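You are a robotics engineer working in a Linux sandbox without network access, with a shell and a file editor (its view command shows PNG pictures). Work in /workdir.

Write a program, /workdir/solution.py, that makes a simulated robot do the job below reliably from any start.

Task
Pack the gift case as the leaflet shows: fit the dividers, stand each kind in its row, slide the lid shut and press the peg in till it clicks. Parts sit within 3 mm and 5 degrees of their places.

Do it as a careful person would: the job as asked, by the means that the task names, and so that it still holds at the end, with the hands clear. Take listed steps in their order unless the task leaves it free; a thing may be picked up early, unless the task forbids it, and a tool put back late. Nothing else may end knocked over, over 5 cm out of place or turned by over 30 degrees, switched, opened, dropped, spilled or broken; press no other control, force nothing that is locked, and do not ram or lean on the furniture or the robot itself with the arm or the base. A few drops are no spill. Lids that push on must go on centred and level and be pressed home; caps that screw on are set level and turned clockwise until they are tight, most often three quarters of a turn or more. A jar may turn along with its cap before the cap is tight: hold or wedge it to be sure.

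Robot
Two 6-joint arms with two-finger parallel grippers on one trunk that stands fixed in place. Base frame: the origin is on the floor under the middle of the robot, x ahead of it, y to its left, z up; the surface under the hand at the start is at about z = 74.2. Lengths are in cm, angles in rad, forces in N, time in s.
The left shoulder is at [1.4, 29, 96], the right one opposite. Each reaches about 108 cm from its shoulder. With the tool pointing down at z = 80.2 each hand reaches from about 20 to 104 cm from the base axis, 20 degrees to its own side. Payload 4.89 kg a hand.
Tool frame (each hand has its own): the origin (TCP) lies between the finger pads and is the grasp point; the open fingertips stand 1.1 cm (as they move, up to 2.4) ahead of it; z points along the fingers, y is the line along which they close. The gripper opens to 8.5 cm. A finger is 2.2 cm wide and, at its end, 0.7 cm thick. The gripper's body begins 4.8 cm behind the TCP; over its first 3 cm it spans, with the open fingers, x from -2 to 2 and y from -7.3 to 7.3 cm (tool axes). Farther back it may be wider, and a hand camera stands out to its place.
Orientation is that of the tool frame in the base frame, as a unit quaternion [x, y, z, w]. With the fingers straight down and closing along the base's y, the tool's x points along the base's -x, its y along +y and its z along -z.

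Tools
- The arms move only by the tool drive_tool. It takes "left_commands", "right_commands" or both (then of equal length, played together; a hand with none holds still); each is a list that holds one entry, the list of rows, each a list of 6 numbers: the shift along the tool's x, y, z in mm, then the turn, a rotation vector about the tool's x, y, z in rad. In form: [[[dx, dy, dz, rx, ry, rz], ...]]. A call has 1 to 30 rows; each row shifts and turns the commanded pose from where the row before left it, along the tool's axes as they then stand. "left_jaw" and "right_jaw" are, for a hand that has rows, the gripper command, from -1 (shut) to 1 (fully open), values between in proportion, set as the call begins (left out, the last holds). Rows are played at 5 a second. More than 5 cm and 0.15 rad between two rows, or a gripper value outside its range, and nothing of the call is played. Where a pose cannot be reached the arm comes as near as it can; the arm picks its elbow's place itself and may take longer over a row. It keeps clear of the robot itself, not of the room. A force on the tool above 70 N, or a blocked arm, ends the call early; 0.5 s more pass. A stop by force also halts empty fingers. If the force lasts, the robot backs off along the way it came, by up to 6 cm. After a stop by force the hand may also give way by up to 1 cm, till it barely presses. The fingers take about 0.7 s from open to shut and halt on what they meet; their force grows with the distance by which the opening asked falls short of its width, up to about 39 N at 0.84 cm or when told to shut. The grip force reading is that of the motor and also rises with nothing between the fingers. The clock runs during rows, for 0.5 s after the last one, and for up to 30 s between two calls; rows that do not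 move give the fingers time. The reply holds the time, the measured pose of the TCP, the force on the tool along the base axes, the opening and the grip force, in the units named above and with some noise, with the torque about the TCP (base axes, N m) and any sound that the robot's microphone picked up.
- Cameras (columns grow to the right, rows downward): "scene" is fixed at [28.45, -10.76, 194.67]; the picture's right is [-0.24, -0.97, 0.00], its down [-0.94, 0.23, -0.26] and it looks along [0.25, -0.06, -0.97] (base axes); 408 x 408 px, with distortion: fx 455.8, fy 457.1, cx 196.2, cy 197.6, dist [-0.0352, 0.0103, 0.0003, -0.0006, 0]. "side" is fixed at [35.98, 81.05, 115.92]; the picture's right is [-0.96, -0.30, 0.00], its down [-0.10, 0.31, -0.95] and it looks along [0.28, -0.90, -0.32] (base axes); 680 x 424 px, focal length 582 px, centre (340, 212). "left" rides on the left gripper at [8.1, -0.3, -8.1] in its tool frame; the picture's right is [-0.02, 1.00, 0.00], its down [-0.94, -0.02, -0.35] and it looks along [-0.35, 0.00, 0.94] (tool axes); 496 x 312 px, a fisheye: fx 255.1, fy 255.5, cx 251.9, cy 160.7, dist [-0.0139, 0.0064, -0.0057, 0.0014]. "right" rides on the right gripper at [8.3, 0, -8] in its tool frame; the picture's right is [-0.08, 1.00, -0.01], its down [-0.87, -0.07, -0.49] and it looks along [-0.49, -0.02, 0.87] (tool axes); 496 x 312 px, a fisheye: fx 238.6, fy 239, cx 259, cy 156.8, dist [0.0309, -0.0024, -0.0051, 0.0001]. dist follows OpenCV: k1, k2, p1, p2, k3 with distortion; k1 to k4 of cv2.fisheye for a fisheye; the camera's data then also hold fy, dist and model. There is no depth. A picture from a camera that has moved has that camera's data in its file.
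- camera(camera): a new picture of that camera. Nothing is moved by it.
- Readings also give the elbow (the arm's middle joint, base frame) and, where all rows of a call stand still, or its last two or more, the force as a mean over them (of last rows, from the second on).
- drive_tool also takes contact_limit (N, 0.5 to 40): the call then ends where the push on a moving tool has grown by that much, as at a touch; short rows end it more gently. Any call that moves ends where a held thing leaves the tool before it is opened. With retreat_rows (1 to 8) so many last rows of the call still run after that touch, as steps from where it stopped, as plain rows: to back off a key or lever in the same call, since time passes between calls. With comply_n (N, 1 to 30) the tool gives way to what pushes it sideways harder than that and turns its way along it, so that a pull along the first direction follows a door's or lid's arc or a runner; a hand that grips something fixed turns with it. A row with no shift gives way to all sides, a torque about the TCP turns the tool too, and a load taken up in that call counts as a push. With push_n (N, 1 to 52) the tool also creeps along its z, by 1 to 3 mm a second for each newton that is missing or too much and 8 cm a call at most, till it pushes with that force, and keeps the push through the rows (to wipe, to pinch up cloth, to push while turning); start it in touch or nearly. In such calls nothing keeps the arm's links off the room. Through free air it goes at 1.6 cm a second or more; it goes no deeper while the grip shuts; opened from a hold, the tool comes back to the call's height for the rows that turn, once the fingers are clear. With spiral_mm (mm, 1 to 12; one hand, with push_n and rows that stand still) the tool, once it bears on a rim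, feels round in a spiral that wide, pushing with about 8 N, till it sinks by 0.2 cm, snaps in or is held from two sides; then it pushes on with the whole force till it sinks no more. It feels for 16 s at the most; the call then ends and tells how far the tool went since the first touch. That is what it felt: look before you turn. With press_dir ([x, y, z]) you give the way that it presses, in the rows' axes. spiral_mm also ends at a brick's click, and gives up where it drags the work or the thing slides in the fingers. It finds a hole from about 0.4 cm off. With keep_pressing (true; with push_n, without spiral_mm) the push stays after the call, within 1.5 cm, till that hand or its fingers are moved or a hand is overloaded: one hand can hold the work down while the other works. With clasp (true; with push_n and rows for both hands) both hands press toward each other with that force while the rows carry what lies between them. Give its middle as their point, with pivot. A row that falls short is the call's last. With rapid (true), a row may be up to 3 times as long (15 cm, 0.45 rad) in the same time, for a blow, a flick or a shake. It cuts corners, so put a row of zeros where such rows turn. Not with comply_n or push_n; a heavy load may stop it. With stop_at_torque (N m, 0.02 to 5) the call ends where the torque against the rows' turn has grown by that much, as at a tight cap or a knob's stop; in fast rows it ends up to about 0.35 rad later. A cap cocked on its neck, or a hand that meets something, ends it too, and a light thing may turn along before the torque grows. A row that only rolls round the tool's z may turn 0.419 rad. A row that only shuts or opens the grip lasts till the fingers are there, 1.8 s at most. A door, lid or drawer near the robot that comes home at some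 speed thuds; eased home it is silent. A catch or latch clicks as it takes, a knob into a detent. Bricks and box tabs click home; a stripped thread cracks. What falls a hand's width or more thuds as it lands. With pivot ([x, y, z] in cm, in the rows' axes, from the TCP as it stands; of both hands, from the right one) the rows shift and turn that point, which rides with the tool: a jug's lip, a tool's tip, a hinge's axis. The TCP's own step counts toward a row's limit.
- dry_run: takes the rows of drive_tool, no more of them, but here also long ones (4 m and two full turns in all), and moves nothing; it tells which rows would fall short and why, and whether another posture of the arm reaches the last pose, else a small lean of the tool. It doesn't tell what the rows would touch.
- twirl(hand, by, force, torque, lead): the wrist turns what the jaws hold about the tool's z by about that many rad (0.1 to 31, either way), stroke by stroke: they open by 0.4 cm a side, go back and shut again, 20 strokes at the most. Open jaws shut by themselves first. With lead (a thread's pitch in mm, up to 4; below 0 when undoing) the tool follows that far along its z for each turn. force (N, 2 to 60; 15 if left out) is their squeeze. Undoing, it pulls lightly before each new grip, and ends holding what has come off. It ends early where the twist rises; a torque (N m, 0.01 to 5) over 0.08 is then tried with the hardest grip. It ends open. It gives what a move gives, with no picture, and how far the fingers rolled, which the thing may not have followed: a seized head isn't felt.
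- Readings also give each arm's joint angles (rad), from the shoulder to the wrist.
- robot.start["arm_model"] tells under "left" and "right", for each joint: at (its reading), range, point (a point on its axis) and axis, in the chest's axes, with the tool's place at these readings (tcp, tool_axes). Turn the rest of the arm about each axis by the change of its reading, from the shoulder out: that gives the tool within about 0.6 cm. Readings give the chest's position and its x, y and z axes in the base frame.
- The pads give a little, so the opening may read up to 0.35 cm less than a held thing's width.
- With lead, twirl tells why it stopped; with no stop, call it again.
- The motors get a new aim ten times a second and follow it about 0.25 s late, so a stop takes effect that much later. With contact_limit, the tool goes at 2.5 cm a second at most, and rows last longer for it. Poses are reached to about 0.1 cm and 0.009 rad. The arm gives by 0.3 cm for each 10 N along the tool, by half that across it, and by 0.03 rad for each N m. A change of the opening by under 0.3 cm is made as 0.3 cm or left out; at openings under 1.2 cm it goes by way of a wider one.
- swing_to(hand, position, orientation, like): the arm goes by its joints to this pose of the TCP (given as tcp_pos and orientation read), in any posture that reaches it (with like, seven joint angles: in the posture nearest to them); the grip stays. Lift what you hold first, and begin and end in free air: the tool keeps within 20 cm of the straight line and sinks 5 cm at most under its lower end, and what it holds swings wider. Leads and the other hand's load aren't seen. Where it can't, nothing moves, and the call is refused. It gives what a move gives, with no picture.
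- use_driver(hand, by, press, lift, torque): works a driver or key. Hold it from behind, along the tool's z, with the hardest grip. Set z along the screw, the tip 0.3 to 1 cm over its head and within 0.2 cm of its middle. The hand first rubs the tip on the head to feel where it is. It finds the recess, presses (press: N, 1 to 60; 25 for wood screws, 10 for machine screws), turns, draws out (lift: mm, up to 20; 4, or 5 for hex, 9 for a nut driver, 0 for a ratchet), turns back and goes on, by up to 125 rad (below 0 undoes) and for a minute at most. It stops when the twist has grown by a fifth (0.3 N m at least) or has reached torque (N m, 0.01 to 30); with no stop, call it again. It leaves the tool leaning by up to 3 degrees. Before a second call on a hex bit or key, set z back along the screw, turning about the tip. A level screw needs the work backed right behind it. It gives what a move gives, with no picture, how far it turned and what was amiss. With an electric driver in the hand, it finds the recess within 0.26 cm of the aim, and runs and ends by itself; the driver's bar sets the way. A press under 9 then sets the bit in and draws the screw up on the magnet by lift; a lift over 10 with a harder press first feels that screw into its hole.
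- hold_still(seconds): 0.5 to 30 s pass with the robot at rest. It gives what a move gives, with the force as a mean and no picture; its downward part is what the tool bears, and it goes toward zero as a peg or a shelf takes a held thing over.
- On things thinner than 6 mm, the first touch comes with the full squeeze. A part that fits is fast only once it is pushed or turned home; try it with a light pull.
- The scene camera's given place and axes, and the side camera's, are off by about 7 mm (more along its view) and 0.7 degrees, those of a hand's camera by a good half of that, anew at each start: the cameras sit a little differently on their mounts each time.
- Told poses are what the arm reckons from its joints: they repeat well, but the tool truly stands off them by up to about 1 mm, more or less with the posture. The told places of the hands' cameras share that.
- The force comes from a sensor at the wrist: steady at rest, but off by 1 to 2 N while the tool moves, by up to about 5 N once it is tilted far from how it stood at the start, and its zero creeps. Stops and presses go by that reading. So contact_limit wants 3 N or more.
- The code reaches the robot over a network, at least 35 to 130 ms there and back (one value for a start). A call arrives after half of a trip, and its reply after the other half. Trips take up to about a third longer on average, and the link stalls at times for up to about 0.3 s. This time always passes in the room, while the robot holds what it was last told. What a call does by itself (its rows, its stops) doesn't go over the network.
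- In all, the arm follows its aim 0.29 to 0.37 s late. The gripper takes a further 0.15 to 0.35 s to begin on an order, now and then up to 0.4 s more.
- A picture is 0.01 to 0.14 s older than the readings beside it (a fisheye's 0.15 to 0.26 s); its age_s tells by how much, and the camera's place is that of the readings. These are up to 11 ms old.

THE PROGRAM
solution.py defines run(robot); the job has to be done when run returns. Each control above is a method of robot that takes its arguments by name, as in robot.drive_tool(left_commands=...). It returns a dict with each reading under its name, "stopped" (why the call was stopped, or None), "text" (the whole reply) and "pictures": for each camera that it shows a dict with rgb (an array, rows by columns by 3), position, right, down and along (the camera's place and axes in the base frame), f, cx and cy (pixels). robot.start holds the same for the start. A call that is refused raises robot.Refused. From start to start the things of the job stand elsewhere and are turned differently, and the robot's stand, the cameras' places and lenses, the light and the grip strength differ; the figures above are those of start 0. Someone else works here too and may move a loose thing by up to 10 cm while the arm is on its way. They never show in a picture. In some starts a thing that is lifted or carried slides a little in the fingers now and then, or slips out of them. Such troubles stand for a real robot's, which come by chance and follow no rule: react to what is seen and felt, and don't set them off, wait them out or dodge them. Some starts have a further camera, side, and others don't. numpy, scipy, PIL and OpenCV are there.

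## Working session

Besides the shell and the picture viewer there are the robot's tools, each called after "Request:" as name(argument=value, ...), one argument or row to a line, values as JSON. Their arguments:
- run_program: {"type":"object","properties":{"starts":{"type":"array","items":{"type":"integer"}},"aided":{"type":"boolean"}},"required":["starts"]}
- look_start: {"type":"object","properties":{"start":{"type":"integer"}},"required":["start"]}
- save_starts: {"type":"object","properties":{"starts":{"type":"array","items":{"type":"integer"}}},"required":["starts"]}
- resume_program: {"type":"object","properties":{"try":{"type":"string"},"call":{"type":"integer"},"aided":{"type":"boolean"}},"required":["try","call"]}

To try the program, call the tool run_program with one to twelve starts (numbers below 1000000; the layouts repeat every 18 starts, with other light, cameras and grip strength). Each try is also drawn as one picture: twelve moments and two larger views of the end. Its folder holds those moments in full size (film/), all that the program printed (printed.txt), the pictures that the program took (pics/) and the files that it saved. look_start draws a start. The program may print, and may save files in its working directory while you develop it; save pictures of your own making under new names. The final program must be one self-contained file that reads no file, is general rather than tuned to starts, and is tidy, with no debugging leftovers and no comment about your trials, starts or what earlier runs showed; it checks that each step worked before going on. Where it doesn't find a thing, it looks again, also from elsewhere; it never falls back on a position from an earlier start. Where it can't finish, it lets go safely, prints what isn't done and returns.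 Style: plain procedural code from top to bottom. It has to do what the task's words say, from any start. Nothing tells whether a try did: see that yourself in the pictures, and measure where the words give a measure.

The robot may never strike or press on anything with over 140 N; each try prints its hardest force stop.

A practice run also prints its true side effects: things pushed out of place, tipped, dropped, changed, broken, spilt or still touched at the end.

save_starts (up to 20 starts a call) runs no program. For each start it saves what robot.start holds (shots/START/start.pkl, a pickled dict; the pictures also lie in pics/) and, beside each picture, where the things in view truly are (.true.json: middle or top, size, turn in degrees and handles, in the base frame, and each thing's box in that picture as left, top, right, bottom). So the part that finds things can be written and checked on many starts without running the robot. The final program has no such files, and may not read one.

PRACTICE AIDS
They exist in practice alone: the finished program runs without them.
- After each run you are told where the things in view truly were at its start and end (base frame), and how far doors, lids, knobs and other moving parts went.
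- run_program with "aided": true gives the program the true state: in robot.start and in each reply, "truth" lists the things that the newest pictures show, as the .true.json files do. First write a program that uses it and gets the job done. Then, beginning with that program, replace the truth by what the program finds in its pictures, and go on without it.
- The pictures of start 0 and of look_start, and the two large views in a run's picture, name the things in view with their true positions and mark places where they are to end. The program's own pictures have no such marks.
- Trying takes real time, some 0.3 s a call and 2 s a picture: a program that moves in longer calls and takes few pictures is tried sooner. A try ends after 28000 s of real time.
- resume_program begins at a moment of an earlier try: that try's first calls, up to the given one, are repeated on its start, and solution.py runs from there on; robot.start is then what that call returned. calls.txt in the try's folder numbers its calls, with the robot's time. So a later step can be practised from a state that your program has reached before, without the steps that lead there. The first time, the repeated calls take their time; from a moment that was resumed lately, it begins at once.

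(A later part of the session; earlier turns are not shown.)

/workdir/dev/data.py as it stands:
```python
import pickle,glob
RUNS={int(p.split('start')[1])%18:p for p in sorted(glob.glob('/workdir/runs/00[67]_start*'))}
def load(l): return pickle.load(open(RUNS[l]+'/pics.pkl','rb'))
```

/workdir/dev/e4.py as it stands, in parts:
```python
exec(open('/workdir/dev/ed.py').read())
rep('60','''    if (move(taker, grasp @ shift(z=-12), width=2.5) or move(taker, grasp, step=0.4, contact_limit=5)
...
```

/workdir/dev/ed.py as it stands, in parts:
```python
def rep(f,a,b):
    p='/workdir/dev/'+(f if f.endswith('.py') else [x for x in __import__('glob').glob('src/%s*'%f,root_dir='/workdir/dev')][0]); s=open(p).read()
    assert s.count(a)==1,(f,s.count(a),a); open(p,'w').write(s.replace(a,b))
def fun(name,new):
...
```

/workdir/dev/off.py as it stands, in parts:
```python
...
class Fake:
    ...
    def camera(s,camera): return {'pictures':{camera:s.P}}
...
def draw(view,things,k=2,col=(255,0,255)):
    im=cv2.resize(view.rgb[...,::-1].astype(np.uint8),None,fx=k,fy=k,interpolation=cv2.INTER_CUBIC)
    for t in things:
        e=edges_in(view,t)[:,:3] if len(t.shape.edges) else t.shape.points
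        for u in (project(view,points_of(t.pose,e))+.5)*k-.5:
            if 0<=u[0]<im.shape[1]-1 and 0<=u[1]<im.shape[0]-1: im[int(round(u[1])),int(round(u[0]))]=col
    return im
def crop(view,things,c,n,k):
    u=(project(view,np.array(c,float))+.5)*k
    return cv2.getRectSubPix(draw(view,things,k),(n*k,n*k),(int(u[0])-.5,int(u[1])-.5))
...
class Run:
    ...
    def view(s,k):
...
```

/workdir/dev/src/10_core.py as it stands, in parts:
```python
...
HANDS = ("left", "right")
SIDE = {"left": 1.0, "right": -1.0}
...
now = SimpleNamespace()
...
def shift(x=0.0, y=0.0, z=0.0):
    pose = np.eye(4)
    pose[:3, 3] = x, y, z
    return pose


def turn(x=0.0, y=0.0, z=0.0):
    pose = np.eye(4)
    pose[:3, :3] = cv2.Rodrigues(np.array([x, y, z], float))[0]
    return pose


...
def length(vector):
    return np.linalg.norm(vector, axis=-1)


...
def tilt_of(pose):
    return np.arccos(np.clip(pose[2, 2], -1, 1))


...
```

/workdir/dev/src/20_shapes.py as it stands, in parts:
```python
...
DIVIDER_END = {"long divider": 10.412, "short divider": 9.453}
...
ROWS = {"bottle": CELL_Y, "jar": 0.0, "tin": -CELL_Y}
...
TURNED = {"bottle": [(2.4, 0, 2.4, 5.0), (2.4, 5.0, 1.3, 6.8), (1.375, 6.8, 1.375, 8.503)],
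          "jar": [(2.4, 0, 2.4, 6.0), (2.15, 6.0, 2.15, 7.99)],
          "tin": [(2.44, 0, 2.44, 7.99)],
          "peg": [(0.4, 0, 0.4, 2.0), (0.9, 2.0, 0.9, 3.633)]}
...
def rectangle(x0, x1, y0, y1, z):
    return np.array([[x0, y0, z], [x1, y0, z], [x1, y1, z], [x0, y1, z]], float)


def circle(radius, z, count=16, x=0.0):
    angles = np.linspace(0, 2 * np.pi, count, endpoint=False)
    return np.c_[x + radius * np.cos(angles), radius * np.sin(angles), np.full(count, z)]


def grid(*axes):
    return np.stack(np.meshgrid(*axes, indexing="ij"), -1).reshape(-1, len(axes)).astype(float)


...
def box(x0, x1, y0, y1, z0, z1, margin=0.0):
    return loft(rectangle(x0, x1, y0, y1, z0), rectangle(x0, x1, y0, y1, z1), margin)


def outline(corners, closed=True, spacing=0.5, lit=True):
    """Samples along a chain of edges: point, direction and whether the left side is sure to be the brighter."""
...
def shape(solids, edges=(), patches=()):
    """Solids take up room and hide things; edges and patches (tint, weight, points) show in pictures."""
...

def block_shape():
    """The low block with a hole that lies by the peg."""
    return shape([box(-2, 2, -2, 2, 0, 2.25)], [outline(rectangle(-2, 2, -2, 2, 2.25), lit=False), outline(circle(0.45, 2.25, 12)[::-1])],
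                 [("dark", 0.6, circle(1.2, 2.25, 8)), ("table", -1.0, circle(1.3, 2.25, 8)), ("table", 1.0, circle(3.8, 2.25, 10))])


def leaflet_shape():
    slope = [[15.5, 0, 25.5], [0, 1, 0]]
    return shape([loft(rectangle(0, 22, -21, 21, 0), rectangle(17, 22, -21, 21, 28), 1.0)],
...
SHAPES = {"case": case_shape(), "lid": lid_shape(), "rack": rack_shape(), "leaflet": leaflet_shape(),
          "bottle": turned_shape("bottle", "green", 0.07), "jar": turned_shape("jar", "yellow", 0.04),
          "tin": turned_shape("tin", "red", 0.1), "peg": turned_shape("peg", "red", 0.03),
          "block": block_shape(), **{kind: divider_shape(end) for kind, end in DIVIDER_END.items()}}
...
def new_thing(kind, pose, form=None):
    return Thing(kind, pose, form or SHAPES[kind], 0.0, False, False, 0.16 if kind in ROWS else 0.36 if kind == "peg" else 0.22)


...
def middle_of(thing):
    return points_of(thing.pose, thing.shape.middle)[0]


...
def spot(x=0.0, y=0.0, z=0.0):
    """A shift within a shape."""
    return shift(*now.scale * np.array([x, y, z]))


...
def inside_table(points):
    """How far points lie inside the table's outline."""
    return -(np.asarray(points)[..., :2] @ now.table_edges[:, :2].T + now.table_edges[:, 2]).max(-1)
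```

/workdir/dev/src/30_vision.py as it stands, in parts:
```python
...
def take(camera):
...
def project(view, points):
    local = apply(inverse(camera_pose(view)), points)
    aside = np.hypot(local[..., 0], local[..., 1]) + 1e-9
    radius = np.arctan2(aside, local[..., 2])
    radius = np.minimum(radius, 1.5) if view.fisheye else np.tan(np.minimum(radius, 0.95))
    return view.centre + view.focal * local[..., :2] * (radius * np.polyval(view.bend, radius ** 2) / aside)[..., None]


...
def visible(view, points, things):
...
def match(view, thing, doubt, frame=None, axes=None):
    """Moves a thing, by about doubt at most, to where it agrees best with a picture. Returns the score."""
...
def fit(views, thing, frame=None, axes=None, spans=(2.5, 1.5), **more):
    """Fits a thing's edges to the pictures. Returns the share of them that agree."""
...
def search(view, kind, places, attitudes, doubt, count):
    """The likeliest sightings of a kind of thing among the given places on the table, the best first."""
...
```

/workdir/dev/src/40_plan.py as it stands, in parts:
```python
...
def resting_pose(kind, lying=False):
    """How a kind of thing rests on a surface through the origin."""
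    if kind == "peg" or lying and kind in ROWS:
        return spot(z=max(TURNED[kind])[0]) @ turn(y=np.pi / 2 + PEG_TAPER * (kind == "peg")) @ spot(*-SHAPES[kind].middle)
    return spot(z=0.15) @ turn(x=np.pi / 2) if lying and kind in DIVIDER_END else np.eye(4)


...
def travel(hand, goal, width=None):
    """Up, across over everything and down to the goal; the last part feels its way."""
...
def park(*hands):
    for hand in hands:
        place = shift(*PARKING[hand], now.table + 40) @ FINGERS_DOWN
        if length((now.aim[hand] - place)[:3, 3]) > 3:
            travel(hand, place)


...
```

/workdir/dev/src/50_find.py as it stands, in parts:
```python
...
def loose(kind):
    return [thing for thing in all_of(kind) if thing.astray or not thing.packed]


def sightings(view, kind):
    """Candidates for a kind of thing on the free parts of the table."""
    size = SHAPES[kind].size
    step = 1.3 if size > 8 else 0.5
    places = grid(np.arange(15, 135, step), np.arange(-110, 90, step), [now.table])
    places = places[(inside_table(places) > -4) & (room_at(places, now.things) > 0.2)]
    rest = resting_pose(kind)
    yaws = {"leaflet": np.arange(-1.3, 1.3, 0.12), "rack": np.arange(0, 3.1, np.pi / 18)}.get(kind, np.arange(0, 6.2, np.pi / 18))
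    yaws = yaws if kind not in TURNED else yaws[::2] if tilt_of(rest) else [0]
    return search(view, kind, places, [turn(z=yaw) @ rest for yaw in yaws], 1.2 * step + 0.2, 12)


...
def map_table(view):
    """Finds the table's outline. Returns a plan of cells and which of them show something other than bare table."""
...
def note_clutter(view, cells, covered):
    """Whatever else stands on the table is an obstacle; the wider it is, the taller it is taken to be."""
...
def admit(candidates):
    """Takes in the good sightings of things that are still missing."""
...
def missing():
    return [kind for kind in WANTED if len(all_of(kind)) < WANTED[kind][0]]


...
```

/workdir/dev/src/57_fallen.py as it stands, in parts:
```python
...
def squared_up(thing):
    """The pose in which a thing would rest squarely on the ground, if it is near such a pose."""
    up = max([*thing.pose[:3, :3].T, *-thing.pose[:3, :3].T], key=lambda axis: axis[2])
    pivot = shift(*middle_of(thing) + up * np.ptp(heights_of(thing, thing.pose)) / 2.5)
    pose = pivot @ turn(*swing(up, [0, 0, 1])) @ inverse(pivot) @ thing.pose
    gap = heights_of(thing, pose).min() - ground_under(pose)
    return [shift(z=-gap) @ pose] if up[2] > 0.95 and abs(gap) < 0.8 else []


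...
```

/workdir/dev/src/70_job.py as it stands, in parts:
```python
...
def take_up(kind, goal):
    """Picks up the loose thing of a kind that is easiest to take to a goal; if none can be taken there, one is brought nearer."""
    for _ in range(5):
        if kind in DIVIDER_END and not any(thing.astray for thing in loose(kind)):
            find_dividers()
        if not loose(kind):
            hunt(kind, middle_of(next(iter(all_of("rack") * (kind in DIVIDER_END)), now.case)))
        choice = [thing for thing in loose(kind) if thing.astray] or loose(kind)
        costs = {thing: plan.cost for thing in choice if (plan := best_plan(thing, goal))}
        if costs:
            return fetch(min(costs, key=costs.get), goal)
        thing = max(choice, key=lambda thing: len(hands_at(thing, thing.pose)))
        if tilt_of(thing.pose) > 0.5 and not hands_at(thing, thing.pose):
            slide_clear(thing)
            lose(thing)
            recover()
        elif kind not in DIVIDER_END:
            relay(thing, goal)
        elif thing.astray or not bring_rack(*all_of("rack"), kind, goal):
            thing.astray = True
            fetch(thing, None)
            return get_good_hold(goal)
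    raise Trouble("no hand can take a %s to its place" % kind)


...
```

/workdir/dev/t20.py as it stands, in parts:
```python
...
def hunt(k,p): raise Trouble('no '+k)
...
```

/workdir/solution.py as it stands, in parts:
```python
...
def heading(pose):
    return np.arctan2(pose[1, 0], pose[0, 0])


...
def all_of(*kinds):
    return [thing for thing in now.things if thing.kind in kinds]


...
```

```bash
cd /workdir; cat > dev/t32.py <<'E'
exec(open('/workdir/dev/off.py').read())
R=Run('023_start298'); ims=[]
for k in (1,16,45):
    v=R.view(k); print(v.camera, now.table, inside_table(np.array([29.66,-64.1,0])), now.wall)
    im=draw(v,now.things,2)
    c=grid(np.arange(5,165,0.5),np.arange(-130,110,0.5),[now.table]); c=c[abs(inside_table(c))<0.25]
    for u in (project(v,c)+.5)*2-.5:
        if 0<=u[0]<im.shape[1]-1 and 0<=u[1]<im.shape[0]-1: im[int(u[1]),int(u[0])]=(0,0,255)
    ims.append(im)
    t=new_thing('bottle',shift(29.66,-64.1,now.table)); print(match(v,t,0.8)+fit([v],t,spans=(1.5,)),t.pose[:3,3])
cv2.imwrite('v/a.png',np.hstack(ims[:2]))
E
python3 dev/t32.py
```

```text
Traceback (most recent call last):
  File "/workdir/dev/t32.py", line 4, in <module>
    v=R.view(k); print(v.camera, now.table, inside_table(np.array([29.66,-64.1,0])), now.wall)
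                                            ~~~~~~~~~~~~^^^^^^^^^^^^^^^^^^^^^^^^^^^
  File "/workdir/dev/src/20_shapes.py", line 245, in inside_table
    return -(np.asarray(points)[..., :2] @ now.table_edges[:, :2].T + now.table_edges[:, 2]).max(-1)
                                           ~~~~~~~~~~~~~~~^^^^^^^
TypeError: 'NoneType' object is not subscriptable
```

View /workdir/runs/023_start299/film.png

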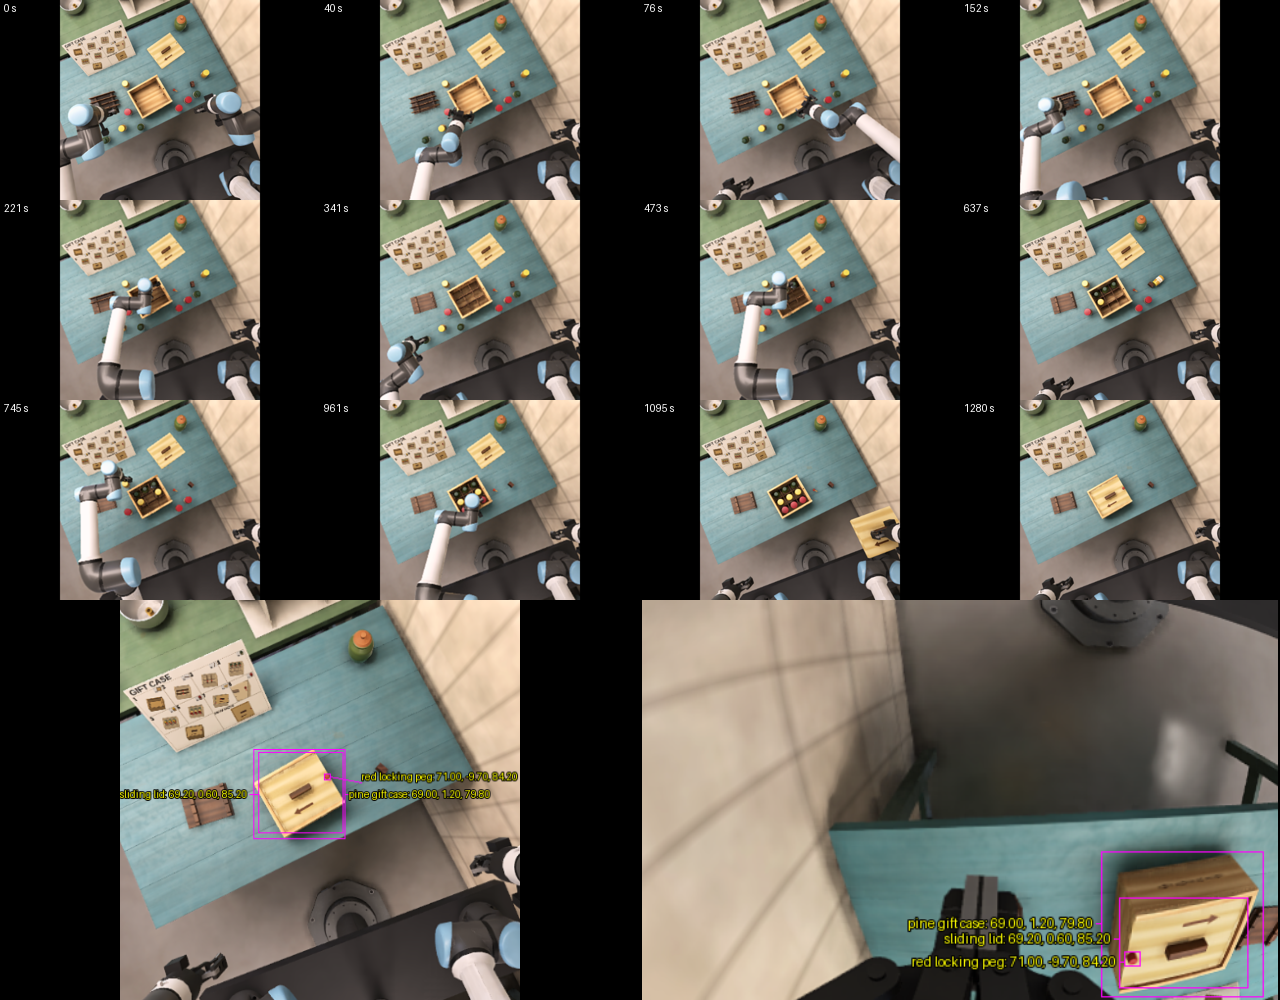

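```bash
cd /workdir; grep -E "bloc" runs/023_start299/log.txt | sed -E 's/survey pic ([0-9]+).*(bloc[^ ]*).*/survey \1 \2/' | cut -c1-120; sed -n '/533.8 PLACED/,/740.5 PLACED/p' runs/023_start299/log.txt | cut -c1-200
sed -i 's/for k in (1,16,45)/for k in (16,45)/' dev/t32.py; python3 dev/t32.py
```

```text
  10.6 survey 1 bloc(68,-31|2.4)
 123.6 survey 17 bloc(68,-32|2.4)
 394.5   locate block right pic 42 False 0 at [ 67.65 -31.66  75.37]
 546.0   locate block right pic 54 True 2.17 at [ 67.8  -31.88  75.37]
 551.1   locate block right pic 55 True 2.14 at [ 67.72 -32.    75.37]
 637.3 survey 66 block']
1095.3 survey 102 bloc(68,-31|2.4)
1163.9   locate block right pic 109 True 1.86 at [ 67.65 -31.04  75.37]
1171.1   locate block right pic 110 True 1.81 at [ 67.98 -30.67  75.37]
 533.8 PLACED jar 0.02
 533.8 FETCH jar [ 71.8  -42.73]
 546.0   locate block right pic 54 True 2.17 at [ 67.8  -31.88  75.37]
 546.0   locate jar right pic 54 True 3.27 err [-0.13  0.03 -0.01] tilt 0.0/0
 551.1   locate block right pic 55 True 2.14 at [ 67.72 -32.    75.37]
 551.1   locate jar right pic 55 True 3.03 err [-0.12  0.05 -0.01] tilt 0.0/0
 557.1  gripped jar right cost 0.69 w 4.22 4.25 slack 2.40 hold [0.   0.   8.86] [ 0.  0. -1.]
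 558.3    STOP stopped in row 3 (right hand): the held thing left the tool; the commanded pose is now the [ 0.8 -0.6 -0.6] [ 71.65 -42.73  97.6 ]
 558.3    SOUND heard thud
 559.6 !! TROUBLE the right hand was held up on its way (pic 55)
 566.8   case right pic 56 0.98 err [-0.01 -0.08 -0.03] yaw 0.2 tilt 0.0/0
 566.8 HUNT jar [ 71.71 -42.71  96.39]
 588.5   EXAMINE jar [ 71.71 -42.71  78.26] pics 58 60 score 1.72 at [37.38 -6.78  2.36] err [-0.09  0.04 -0.08] tilt 90.0/90
 620.4   EXAMINE jar [ 68.91 -36.66  76.62] pics 61 65 score 1.69 at [37.36 -6.76  2.36] err [-0.08  0.05 -0.08] tilt 90.0/90
 637.3 survey pic 66 case(69,1|1.0) rack(77,34|2.1) jar(70,-40|1.7) lid(100,-22|4.0) leaf(103,21|3.2) tin(64,19|3.3) tin(55,-15|3.2) tin(58,-24|3.2) jar(84,15|3.1) peg(67,-20|2.9) clut(68,-31|3.3) clu
 637.3 FETCH jar [ 70.36 -40.3 ]
 655.5   locate jar right pic 67 True 1.58 err [-0.07  0.   -0.08] tilt 90.0/90
 662.8   locate jar right pic 68 True 1.47 err [-0.09 -0.07 -0.08] tilt 90.0/90
 668.6  gripped jar right cost 2.87 w 4.72 4.72 slack 2.40 hold [-0.    1.07  4.22] [ 0.   -0.76 -0.64]
 669.8 SET DOWN [55.  17.5]
 682.3    touch [-0.5 -2.6 -1.4] [53.99 17.17 78.4 ]
 685.3   lower 0.04 [-0.5 -2.6 -1.4]
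 688.8 FETCH jar [55.  17.5]
 702.8   locate tin left pic 69 True 2.85 err [-0.03 -0.08 -0.01] tilt 0.0/0
 702.8   locate jar left pic 69 True 3.28 err [-0.06 -0.05 -0.01] tilt 0.0/0
 708.7   locate tin left pic 70 True 2.73 err [-0.03 -0.09 -0.01] tilt 0.0/0
 708.7   locate jar left pic 70 True 3.08 err [-0.06 -0.03 -0.01] tilt 0.0/0
 714.7  gripped jar left cost 0.61 w 4.22 4.20 slack 2.40 hold [0.   0.   8.86] [ 0.  0. -1.]
 722.0   brought pic 71 err [-0.07  0.02 -0.  ] tilt 0.2/0
 730.0    touch [-0.2  1.2 -0.8] [70.31 -5.64 83.98]
 732.9   lower 0.03 [-0.2  1.2 -0.8]
 740.5   case left pic 72 0.96 err [-0.02 -0.08 -0.03] yaw 0.1 tilt 0.0/0
 740.5 PLACED jar 0.09
scene 73.50767536490358 -4.1776157915136025 [-0.59 -0.81 53.73]
0.8920382591866474 [ 29.82 -63.89  73.51]
scene 73.50767536490358 -3.8874834596270844 [-0.61 -0.8  53.37]
1.0124506365129897 [ 29.85 -63.96  73.51]
```

View /workdir/v/a.png

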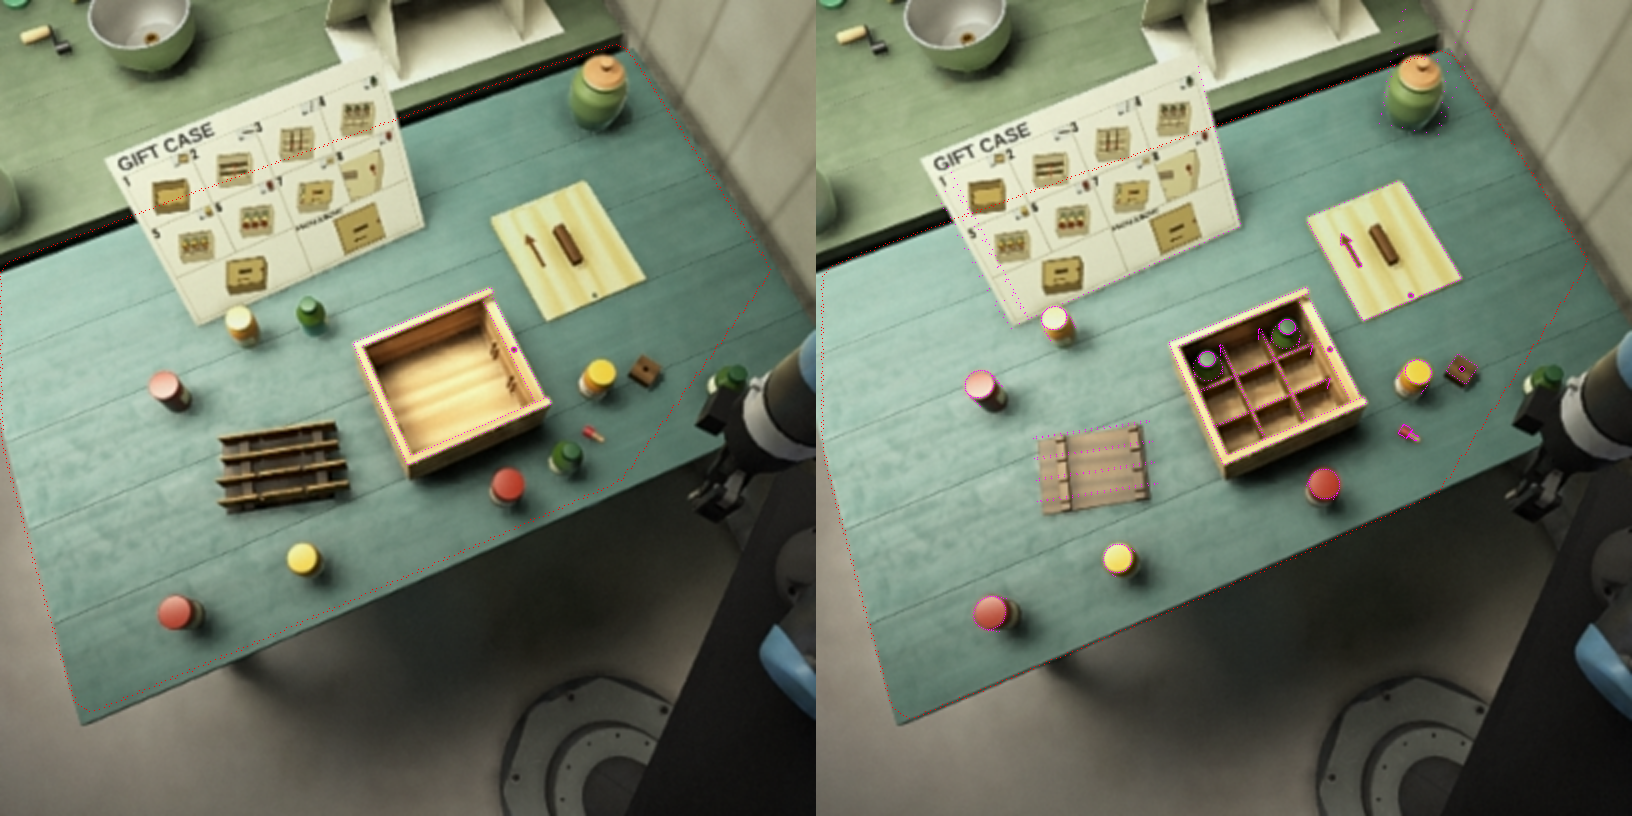

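```bash
cd /workdir; cat > dev/t33.py <<'E'
exec(open('/workdir/dev/off.py').read())
R=Run('023_start299'); ims=[]
for k in (17,57,66,102):
    v=R.view(k); ims.append(crop(v,[],[68,-33,now.table+1],80,5))
    print([ (t.pose[:2,3],np.degrees(heading(t.pose))) for t in all_of('block')])
cv2.imwrite('v/a.png',np.hstack(ims))
E
python3 dev/t33.py; for r in runs/0*; do if ! grep -q "_P *=" $r/solution.py 2>/dev/null; then n=$(grep -c "left the tool" $r/log.txt 2>/dev/null); if [ "${n:-0}" -gt 0 ]; then echo "$r: $(grep -B30 -m1 'left the tool' $r/log.txt | grep gripped | tail -1 | cut -c1-40) | $(grep -m1 'left the tool' $r/log.txt | cut -c1-32)"; fi; fi; done; ls -d runs/0* | wc -l
```

```text
[]
[(array([ 67.72, -32.  ]), np.float64(171.87206185552208))]
[(array([ 67.72, -32.  ]), np.float64(171.87206185552208))]
[]
runs/015_start15:  |  959.0    STOP stopped in row 3 
runs/015_start9:  |  431.3    STOP stopped in row 3 
runs/018_start216:  |  686.3    STOP stopped in row 3 
runs/018_start223:  |  793.6    STOP stopped in row 3 
runs/018_start229:  |  248.4    STOP stopped in row 8 
runs/019_start234:  |  822.7 !! TROUBLE the right hand
runs/019_start235:  |  436.2 !! TROUBLE the left hand 
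runs/019_start236:  |  232.5 !! TROUBLE the left hand 
runs/019_start237:  |  610.5 !! TROUBLE the left hand 
runs/019_start238:  |  522.6 !! TROUBLE the left hand 
runs/019_start242:  |  529.8 !! TROUBLE the left hand 
runs/019_start245:  |  176.1 !! TROUBLE the left hand 
runs/019_start248:  |  443.6 !! TROUBLE the left hand 
runs/019_start251:  |  627.9 !! TROUBLE the right hand
runs/021_start293:  635.5  gripped jar left cost 1.07 w 4.0 |  638.3    STOP stopped in row 11
runs/021_start294:  176.5  gripped long divider left cost 1 |  184.2    STOP stopped in row 30
runs/023_start298: 1855.9  gripped peg right cost 3.22 w 1. | 1858.5    STOP stopped in row 10
runs/023_start299:  557.1  gripped jar right cost 0.69 w 4. |  558.3    STOP stopped in row 3 
101
```

View /workdir/v/a.png

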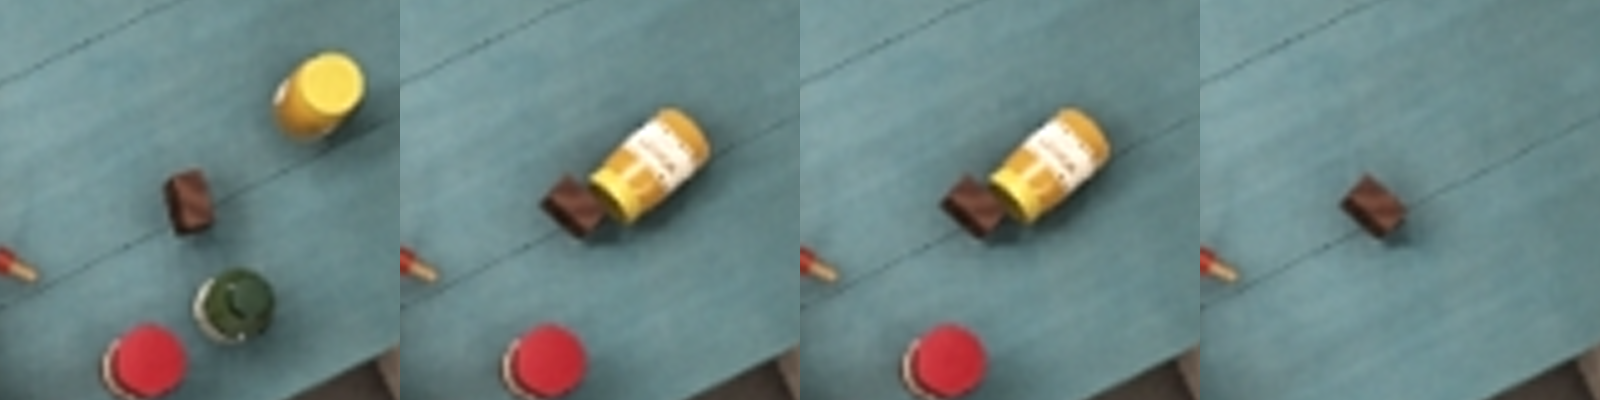

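```bash
cd /workdir; cp -r dev/src dev/src_bak8; cat > dev/t34.py <<'E'
exec(open('/workdir/dev/off.py').read())
ims=[]; out=[]
for path in sorted(glob.glob('/workdir/runs/02[13]_*')+glob.glob('/workdir/runs/018_*')):
    try: R=Run(path)
    except Exception as e: continue
    ks=[k for k,p in enumerate(R.pics) if p['cam']=='scene' and k>8]
    if len(ks)<2: continue
    k=ks[1]; b=[t for p in R.pics[k+1:] for t in p['state']['things'] if t[0]=='block']
    if not b: print(path,'no block'); continue
    v=R.view(k); im=crop(v,[],b[0][1][:3,3]+[0,0,1.5],36,5); cv2.putText(im,path[-3:],(2,14),0,.5,(255,255,255)); ims.append(im); out.append((path,k,b[0][1][:3,3]))
pickle.dump(out,open('v/blocks.pkl','wb'))
while len(ims)%8: ims.append(0*ims[0])
cv2.imwrite('v/a.png',np.vstack([np.hstack(ims[i:i+8]) for i in range(0,len(ims),8)]))
E
python3 dev/t34.py
```

```text
/workdir/runs/018_start216 no block
/workdir/runs/018_start217 no block
/workdir/runs/018_start219 no block
/workdir/runs/018_start220 no block
/workdir/runs/018_start222 no block
/workdir/runs/018_start223 no block
/workdir/runs/018_start224 no block
/workdir/runs/018_start226 no block
/workdir/runs/018_start227 no block
/workdir/runs/018_start229 no block
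/workdir/runs/018_start230 no block
/workdir/runs/018_start232 no block
```

View /workdir/v/a.png

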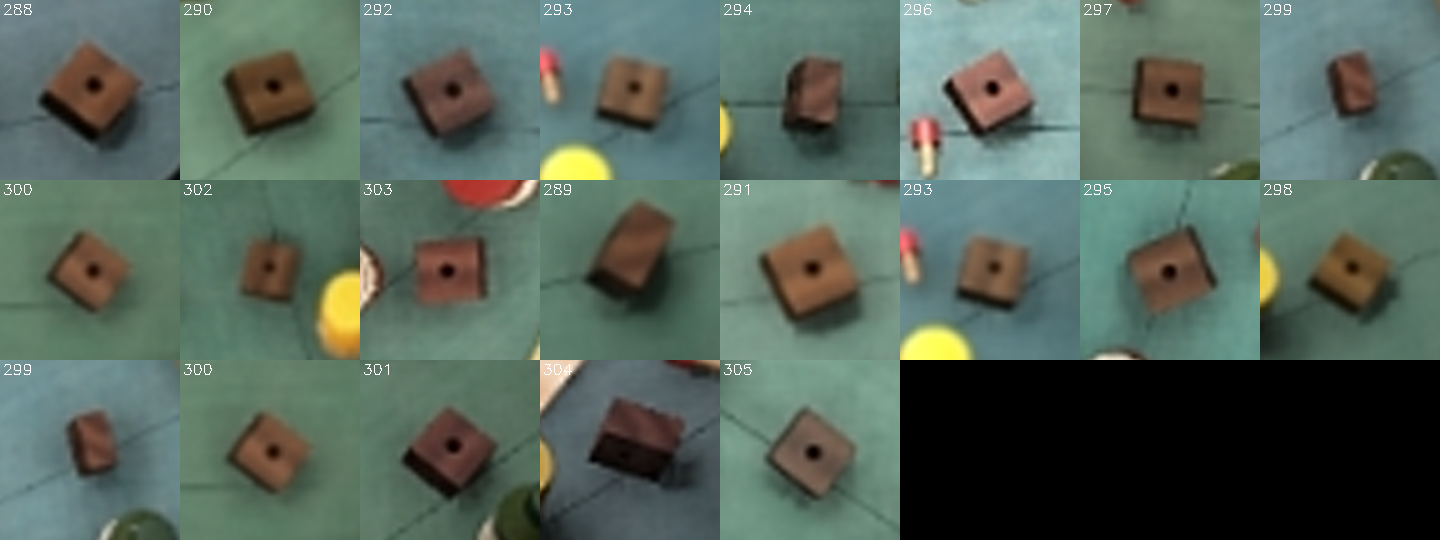

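```bash
cd /workdir; cat dev/ed.py; cat > /tmp/e1.py <<'E'
exec(open('/workdir/dev/ed.py').read())
fun('block_shape','''def block_shape():
    """The little block with a hole that lies or stands by the peg."""
    edges = [outline(rectangle(-2, 2, -2, 2, z), lit=False) for z in (0, 2.25)] + [outline(circle(0.45, 2.25, 12)[::-1])]
    edges += [outline([(x, y, 0), (x, y, 2.25)], False, lit=False) for x, y in grid([-2, 2], [-2, 2])]
    inside = grid([-1.2, 0, 1.2], [-1.2, 0, 1.2], [1.1])
    return shape([box(-2, 2, -2, 2, 0, 2.25)], edges,
                 [("dark", 0.6, inside), ("table", -1.0, inside), ("table", 1.0, grid([-3.3, 3.3], [-3.3, 3.3], [-0.7, 2.9]))])
''')
rep('40','''    return spot(z=0.15) @ turn(x=np.pi / 2) if lying and kind in DIVIDER_END else np.eye(4)''',
'''    if lying and kind in (*DIVIDER_END, "block"):
        return spot(z=SHAPES[kind].points[:, 1].max()) @ turn(x=np.pi / 2)
    return np.eye(4)''')
rep('50','''    rest = resting_pose(kind)
    yaws = {"leaflet": np.arange(-1.3, 1.3, 0.12), "rack": np.arange(0, 3.1, np.pi / 18)}.get(kind, np.arange(0, 6.2, np.pi / 18))
    yaws = yaws if kind not in TURNED else yaws[::2] if tilt_of(rest) else [0]
    return search(view, kind, places, [turn(z=yaw) @ rest for yaw in yaws], 1.2 * step + 0.2, 12)''',
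'''    yaws = np.arange(0, 6.2, np.pi / 18)
    yaws = {"leaflet": np.arange(-1.3, 1.3, 0.12), "lid": yaws, "rack": yaws[:18], "block": yaws[:18], "peg": yaws[::2]}.get(kind, [0])
    return [thing for lying in {False, kind == "block"}
            for thing in search(view, kind, places, [turn(z=yaw) @ resting_pose(kind, lying) for yaw in yaws], 1.2 * step + 0.2, 12)]''')
E
python3 /tmp/e1.py; cat > dev/t35.py <<'E'
exec(open('/workdir/dev/off.py').read())
for path,k,p in pickle.load(open('v/blocks.pkl','rb')):
    R=Run(path); s=path[-12:]
    for k in [k for k,p in enumerate(R.pics) if p['cam']=='scene' and k>8 and not p['state']['held']][1:4]:
        v=R.view(k); now.things=[t for t in now.things if t.kind not in('block','clutter')]
        if not all_of('lid'):
            for kinds in (["lid"], ["leaflet"], ["rack"]): admit(sightings(v,kinds[0]))
        c=sorted(sightings(v,'block'),key=lambda t:-t.score); b=c[0]
        alt=max([t.score for t in c if abs(tilt_of(t.pose)-tilt_of(b.pose))>1],default=0); far=max([t.score for t in c if length(middle_of(t)-middle_of(b))>5],default=0)
        s+=' | %s %s %3.0f %.2f alt %.2f far %.2f'%('S' if tilt_of(b.pose)>1 else 'F',(middle_of(b)-p)[:2].round(1),np.degrees(heading(b.pose))%(180 if tilt_of(b.pose)>1 else 90),b.score,alt,far)
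    print(s,flush=True)
E
python3 dev/t35.py
```

```text
def rep(f,a,b):
    p='/workdir/dev/'+(f if f.endswith('.py') else [x for x in __import__('glob').glob('src/%s*'%f,root_dir='/workdir/dev')][0]); s=open(p).read()
    assert s.count(a)==1,(f,s.count(a),a); open(p,'w').write(s.replace(a,b))
def fun(name,new):
    import glob,re
    for p in glob.glob('/workdir/dev/src/*.py'):
        s=open(p).read(); m=re.search(r'^def %s\(.*?(?=\n\n\n|\n*\Z)'%name,s,re.S|re.M)
        if m:
            s=s[:m.start()]+new.strip('\n')+s[m.end():]
            open(p,'w').write(re.sub(r'\n{4,}','\n\n\n',s).rstrip('\n')+'\n'); return
    raise KeyError(name)
021_start288 | F [-0. -0.]  24 3.07 alt 2.68 far 2.65 | F [0. 0.]  24 3.08 alt 2.71 far 1.00 | F [0. 0.]  24 3.08 alt 2.72 far 2.28
021_start290 | F [-0.  0.]  62 3.05 alt 2.36 far 2.42
021_start292 | F [-0.  0.]  41 2.99 alt 2.76 far 2.55
021_start293 | F [-0.1 -0.1]  33 3.02 alt 2.58 far 2.58 | F [-0.1 -0.1]  34 3.00 alt 2.66 far 1.73 | F [-0.1 -0.1]  33 3.00 alt 2.66 far 1.90
021_start294 | S [ 7.  60.5] 124 2.59 alt 2.20 far 2.57 | S [-0.6 -0.2] 139 2.34 alt 2.23 far 1.93 | S [-0.5  0.1] 167 2.36 alt 2.20 far 1.91
021_start296 | F [-0.  0.]  19 2.92 alt 2.68 far 2.68
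021_start297 | F [0.  0.1]   5 2.87 alt 2.63 far 2.58 | F [0.  0.1]   5 2.87 alt 2.63 far 1.67
021_start299 | S [ 0.1 -0.1] 177 2.88 alt 2.51 far 2.51 | S [ 0.1 -0.1] 177 2.89 alt 2.30 far 2.20 | S [ 0.1 -0.1] 177 2.92 alt 2.29 far 1.67
021_start300 | F [-0.1  0. ]  69 2.91 alt 2.45 far 2.50 | F [-0.1  0.1]  68 2.92 alt 2.47 far 2.11 | F [-0.1  0. ]  68 2.91 alt 2.44 far 2.08
021_start302 | F [-0.1  0.1]  63 2.86 alt 2.61 far 2.47
021_start303 | F [0.  0.1]  43 3.09 alt 2.74 far 2.50 | F [0.  0.1]  44 3.09 alt 2.72 far 2.43
023_start289 | S [0.9 0.1] 135 2.70 alt 2.32 far 2.53 | S [0.9 0.1] 133 2.67 alt 2.25 far 1.98 | S [0.9 0.1] 133 2.68 alt 2.25 far 1.98
023_start291 | F [0.  0.1]  27 2.91 alt 2.64 far 2.64 | F [0. 0.]  26 2.94 alt 2.49 far 2.29 | F [0. 0.]  26 2.93 alt 2.48 far 2.29
023_start293 | F [-0.1 -0.1]  33 3.00 alt 2.57 far 2.57
023_start295 | F [0.  0.1]  30 3.06 alt 2.78 far 2.48
023_start298 | F [0.  0.1]  85 2.99 alt 2.87 far 2.69 | F [0.  0.1]  85 3.01 alt 2.87 far 2.21 | F [0.  0.1]  85 3.01 alt 2.89 far 2.38
023_start299 | S [ 0.1 -0.2] 177 2.86 alt 2.54 far 2.54 | S [0.5 1.1]  29 2.71 alt 2.21 far 2.22 | S [0.5 1.1]  29 2.72 alt 2.46 far 2.46
023_start300 | F [-0.2  0. ]  67 2.94 alt 2.45 far 2.54 | F [-0.1  0.1]  63 2.92 alt 2.47 far 2.16
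023_start301 | F [-0.  0.]   2 2.99 alt 2.54 far 2.54 | F [-0.  0.]   2 2.99 alt 2.53 far 1.93
023_start304 | S [ 0.2 -0.4]  35 3.06 alt 2.34 far 2.25
023_start305 | F [-0.1 -0.1]   5 2.86 alt 2.67 far 2.67
```

```bash
cd /workdir; cat > dev/t36.py <<'E'
exec(open('/workdir/dev/off.py').read())
ims=[]
for path,k,p in pickle.load(open('v/blocks.pkl','rb')):
    if path[-3:] not in ('294','289','304'): continue
    R=Run(path)
    k=[k for k,p in enumerate(R.pics) if p['cam']=='scene' and k>8 and not p['state']['held']][1]
    v=R.view(k); now.things=[t for t in now.things if t.kind not in('block','clutter')]
    c=sorted([t for t in sightings(v,'block') if length(middle_of(t)-p)<5],key=lambda t:-t.score); print(path,[(round(t.score,2),round(tilt_of(t.pose)),round(np.degrees(heading(t.pose)))) for t in c])
    best=None
    for yaw in np.arange(0,3.1,0.3):
        t=new_thing('block',shift(*p)@turn(z=yaw)@shift(0,1.1)@resting_pose('block',True)); t.score=match(v,t,1.2)+fit([v],t,spans=(1.5,))
        if best is None or t.score>best.score: best=t
    print('  brute',best.score,np.degrees(heading(best.pose)))
    ims.append(crop(v,[best],p+[0,0,1.5],36,8))
    n=0
    for k2,P in enumerate(R.pics):
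        if P['cam']!='scene' and k2>k and length(np.array(P['position'])-p)<30 and n<3:
            v=R.view(k2)
            if visible(v,(p+[0,0,4.5])[None],[t for t in now.things if t.kind!='block']):
                now.things=[t for t in now.things if t.kind!='block']
                t=new_thing('block',best.pose); s=match(v,t,1.2)+fit([v],t); print('   hand',k2,s,np.degrees(heading(t.pose)))
                ims.append(crop(v,[t],p+[0,0,2],96,3)); n+=1
    ims+=[0*ims[0]]*(3-n)
cv2.imwrite('v/a.png',np.vstack([np.hstack(ims[i:i+4]) for i in range(0,len(ims),4)]))
E
python3 dev/t36.py
```

```text
/workdir/runs/021_start294 [(np.float64(2.3), 2, -11), (np.float64(2.29), 2, 140), (np.float64(2.2), 0, 71), (np.float64(2.2), 0, 161), (np.float64(2.18), 0, -20), (np.float64(2.16), 2, 67)]
  brute 2.6599891244432925 -20.343126481647953
/workdir/runs/023_start289 [(np.float64(2.7), 2, 135), (np.float64(2.67), 2, 51), (np.float64(2.37), 2, 42), (np.float64(2.28), 0, 48), (np.float64(2.28), 0, 138), (np.float64(1.96), 0, -15)]
  brute 2.687762911817847 134.32121714808434
   hand 52 2.4217344871458764 106.47914188902574
   hand 53 2.2910056049712484 125.11930621314623
   hand 85 3.0349010691921103 137.56716938113672
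/workdir/runs/023_start304 [(np.float64(3.06), 2, 35), (np.float64(2.93), 2, 34), (np.float64(2.36), 2, -161), (np.float64(2.34), 0, 33), (np.float64(2.34), 0, 123)]
  brute 3.090329000057713 35.16302222868784
   hand 38 2.5148975663367716 35.66613692227428
   hand 39 2.9405761734156117 36.56593757508173
   hand 54 2.4708949015966577 34.969003741939886
```

View /workdir/v/a.png

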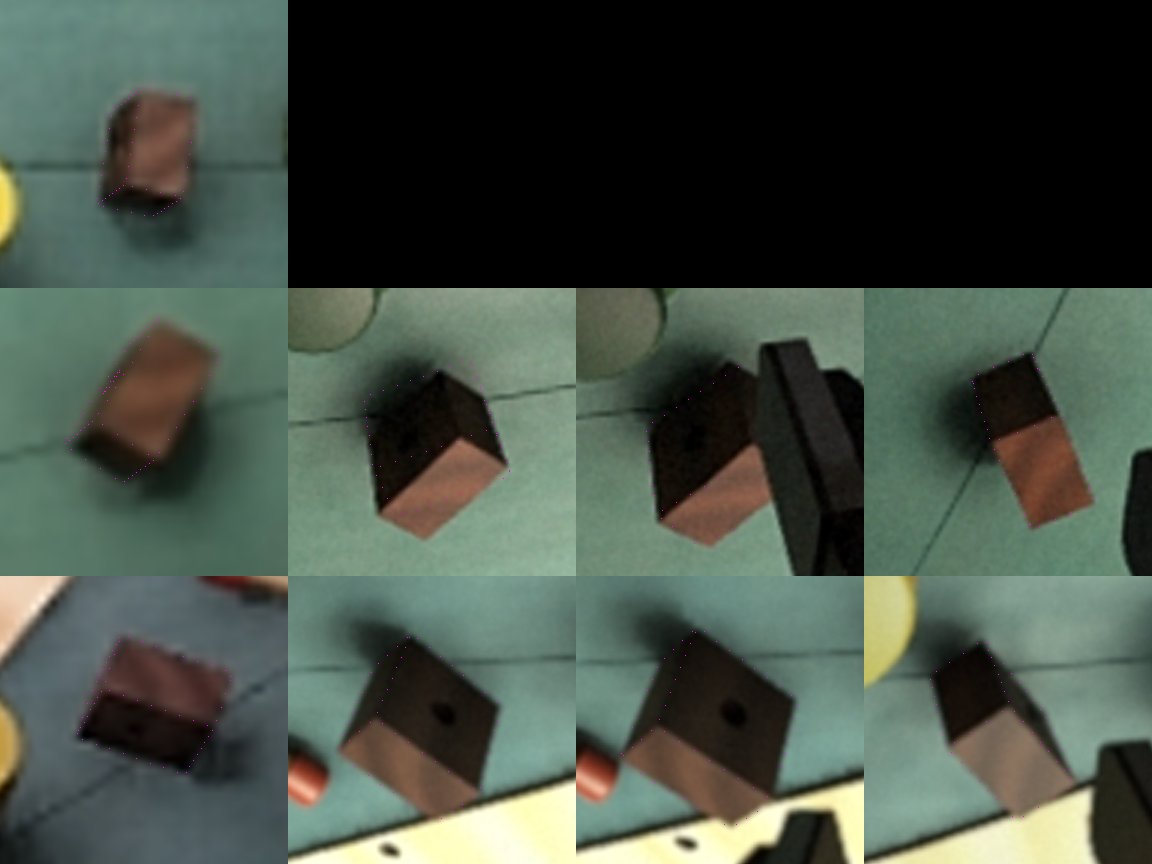

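```bash
cd /workdir; cp dev/src_bak8/* dev/src/; cat > /tmp/e2.py <<'E'
exec(open('/workdir/dev/ed.py').read())
fun('block_shape','''def block_shape():
    """The little block with a hole that lies by the peg; it may also stand on its side, so it wants room above it."""
    return shape([box(-2, 2, -2, 2, 0, 2.25), box(-0.2, 0.2, -0.2, 0.2, 1.9, 2.1, 2.0)],
                 [outline(rectangle(-2, 2, -2, 2, 2.25), lit=False), outline(circle(0.45, 2.25, 12)[::-1])],
                 [("dark", 0.6, circle(1.2, 2.25, 8)), ("table", -1.0, circle(1.3, 2.25, 8)), ("table", 1.0, circle(3.8, 2.25, 10))])
''')
fun('survey','''def scene_views():
    """Pictures from the scene camera: with the arms parked, then with the arms drawn together to show what they hid."""
    park(*HANDS)
    yield take("scene")
    for hand in HANDS:
        travel(hand, shift(4, -17 * SIDE[hand]) @ now.aim[hand])
    yield take("scene")


def survey():
    """Takes stock of the table with the scene camera."""
    for look, view in enumerate(scene_views()):
        now.things = [thing for thing in now.things if look and thing.kind != "clutter" or thing.packed or thing.astray
                      or thing.kind in ("case", "rack", *DIVIDER_END) or now.held and now.held.thing is thing]
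        cells, covered = map_table(view)
        for kinds in (["lid"], ["leaflet"], ["rack"], [*ROWS, "block"], ["peg"]):
            admit([thing for kind in kinds if kind in missing() for thing in sightings(view, kind)
                   if sum(ghost.kind == kind and length(middle_of(ghost) - middle_of(thing)) < 1.5 for ghost in now.ruled_out) < 2])
        note_clutter(view, cells, covered)
        if not missing():
            break
''')
rep('57','up[2] > 0.95 and abs(gap) < 0.8','up[2] > 0.95 and abs(gap) < 1.5')
rep('70','''        if not loose(kind):
            hunt(''','''        if kind in missing():
            survey()
        if not loose(kind):
            hunt(''')
E
python3 /tmp/e2.py; cat dev/drop.py dev/xp.py dev/x6.py; cat dev/t20.py
```

```text
# ---- practice only: lets the held thing fall at a given share of the next traverse
_D = dict(at=None, rg=None)
_drive0 = drive
def drive(hand, rows, **options):
    if _D['at'] is not None and now.held and now.held.hand == hand and not options:
        rows = np.array(rows); far = length((rows[:, :3].sum(0) @ tool(hand)[:3, :3].T)[:2]) > 50
        if far or _D['at'] < 0:
            k = int(np.clip(abs(_D['at']) * len(rows) - 2, 0, len(rows) - 1)); w = now.held.width; end = _D['at'] >= 1; _D['at'] = None
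            if end: k = len(rows); rows = np.vstack([rows, np.zeros((2, 6))])
            if k: _drive0(hand, rows[:k])
            _drive0(hand, rows[k:k + 4], **{hand + '_jaw': min(1, 2 * (w + 1.0) / FULL_OPENING - 1)})
            _drive0(hand, [[0] * 6], **{hand + '_jaw': -1}); log('FORCED DROP', now.held.thing.kind, tool(hand)[:3, 3])
            return 'the held thing left the tool'
    return _drive0(hand, rows, **options)
_P={'long divider':1,'short divider':1}; _STOP='bottle'

# ---- practice only: forced drops within the real job
_X = dict(n=0, done=set())
_close_on6, _pack6 = close_on, pack
def close_on(thing, plan):
    _close_on6(thing, plan); k = len(open_seats()); rg = _X['rg']
    if thing.kind in ORDER and k not in _X['done']:
        _X['done'].add(k)
        if rg.random() < _P.get(thing.kind, 0): _D['at'] = -rg.uniform(.3, .99) if rg.random() < 0.25 else rg.uniform(0, 1.05)
def pack(kind, seat, regrip):
    if kind == _STOP: raise DeadEnd('test over')
    _X.setdefault('rg', np.random.default_rng(int(abs(now.table) * 1e5)))
    _pack6(kind, seat, regrip)
# offline rehearsal of the job logic with the motions stubbed out; N or N+1000*k (randomised)
exec(open('/workdir/dev/off.py').read()); W=pickle.load(open('dev/worlds.pkl','rb'))
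def parking_place(h): return shift(*PARKING[h],now.table+40)@FINGERS_DOWN
def world(n):
    d=W[n]; setup(d); vars(now).update(d['state']); now.things=[new_thing(*t) for t in d['things'] if t[0] not in (*ROWS,*DIVIDER_END)]; now.case=all_of('case')[0]
    for k in list(ROWS)+list(DIVIDER_END):
        for t in tru(d,k): now.things.append(new_thing(k,shift(*t['centre'][:2],now.table+(RACK_FLOOR*now.scale if k in DIVIDER_END else 0))@turn(z=np.radians(t['yaw']))))
    now.aim={h:parking_place(h) for h in HANDS}
survey=look_into_case=find_dividers=rise=park=travel=close_on=set_opening=lambda *a,**k:None
def fetch(t,g): plan_for(t,g); now.h=t
def set_down(p): OUT.append('relay %s %s->%s'%(now.h.kind,now.h.pose[:2,3].round(),p[:2,3].round())); now.h.pose=p
_drag=drag
def move(h,*g,**k): now.last=g[-1]
def tool(h): return getattr(now,'last',parking_place(h) if hasattr(now,'table') else np.eye(4))
def drag(t,p): OUT.append('drag %s %s %.0f'%(t.kind,(p-t.pose)[:2,3],np.degrees(wrap(heading(p)-heading(t.pose))))); _drag(t,p)
def hunt(k,p): raise Trouble('no '+k)
def rehearse():
    try:
        for kind in ORDER:
            for seat in seats(kind):
                arrange_case(); take_up(kind,now.case.pose@seat); t=now.h; t.pose=now.case.pose@seat; t.packed=True
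        tidy_up()
    except Trouble as e: OUT.append('FAIL %s'%e)
if __name__=='__main__':
  for l in map(int,sys.argv[1:]):
    world(l%1000); OUT=[]; t0=time.time()
    if l>=1000:
        rg=np.random.default_rng(l)
        for t in all_of('peg'): m=shift(*middle_of(t)); t.pose=m@turn(z=rg.uniform(0,6.3))@inverse(m)@t.pose
    rehearse(); print(l%1000%18,l,'; '.join(OUT),'%.0fs'%(time.time()-t0),flush=True)
```

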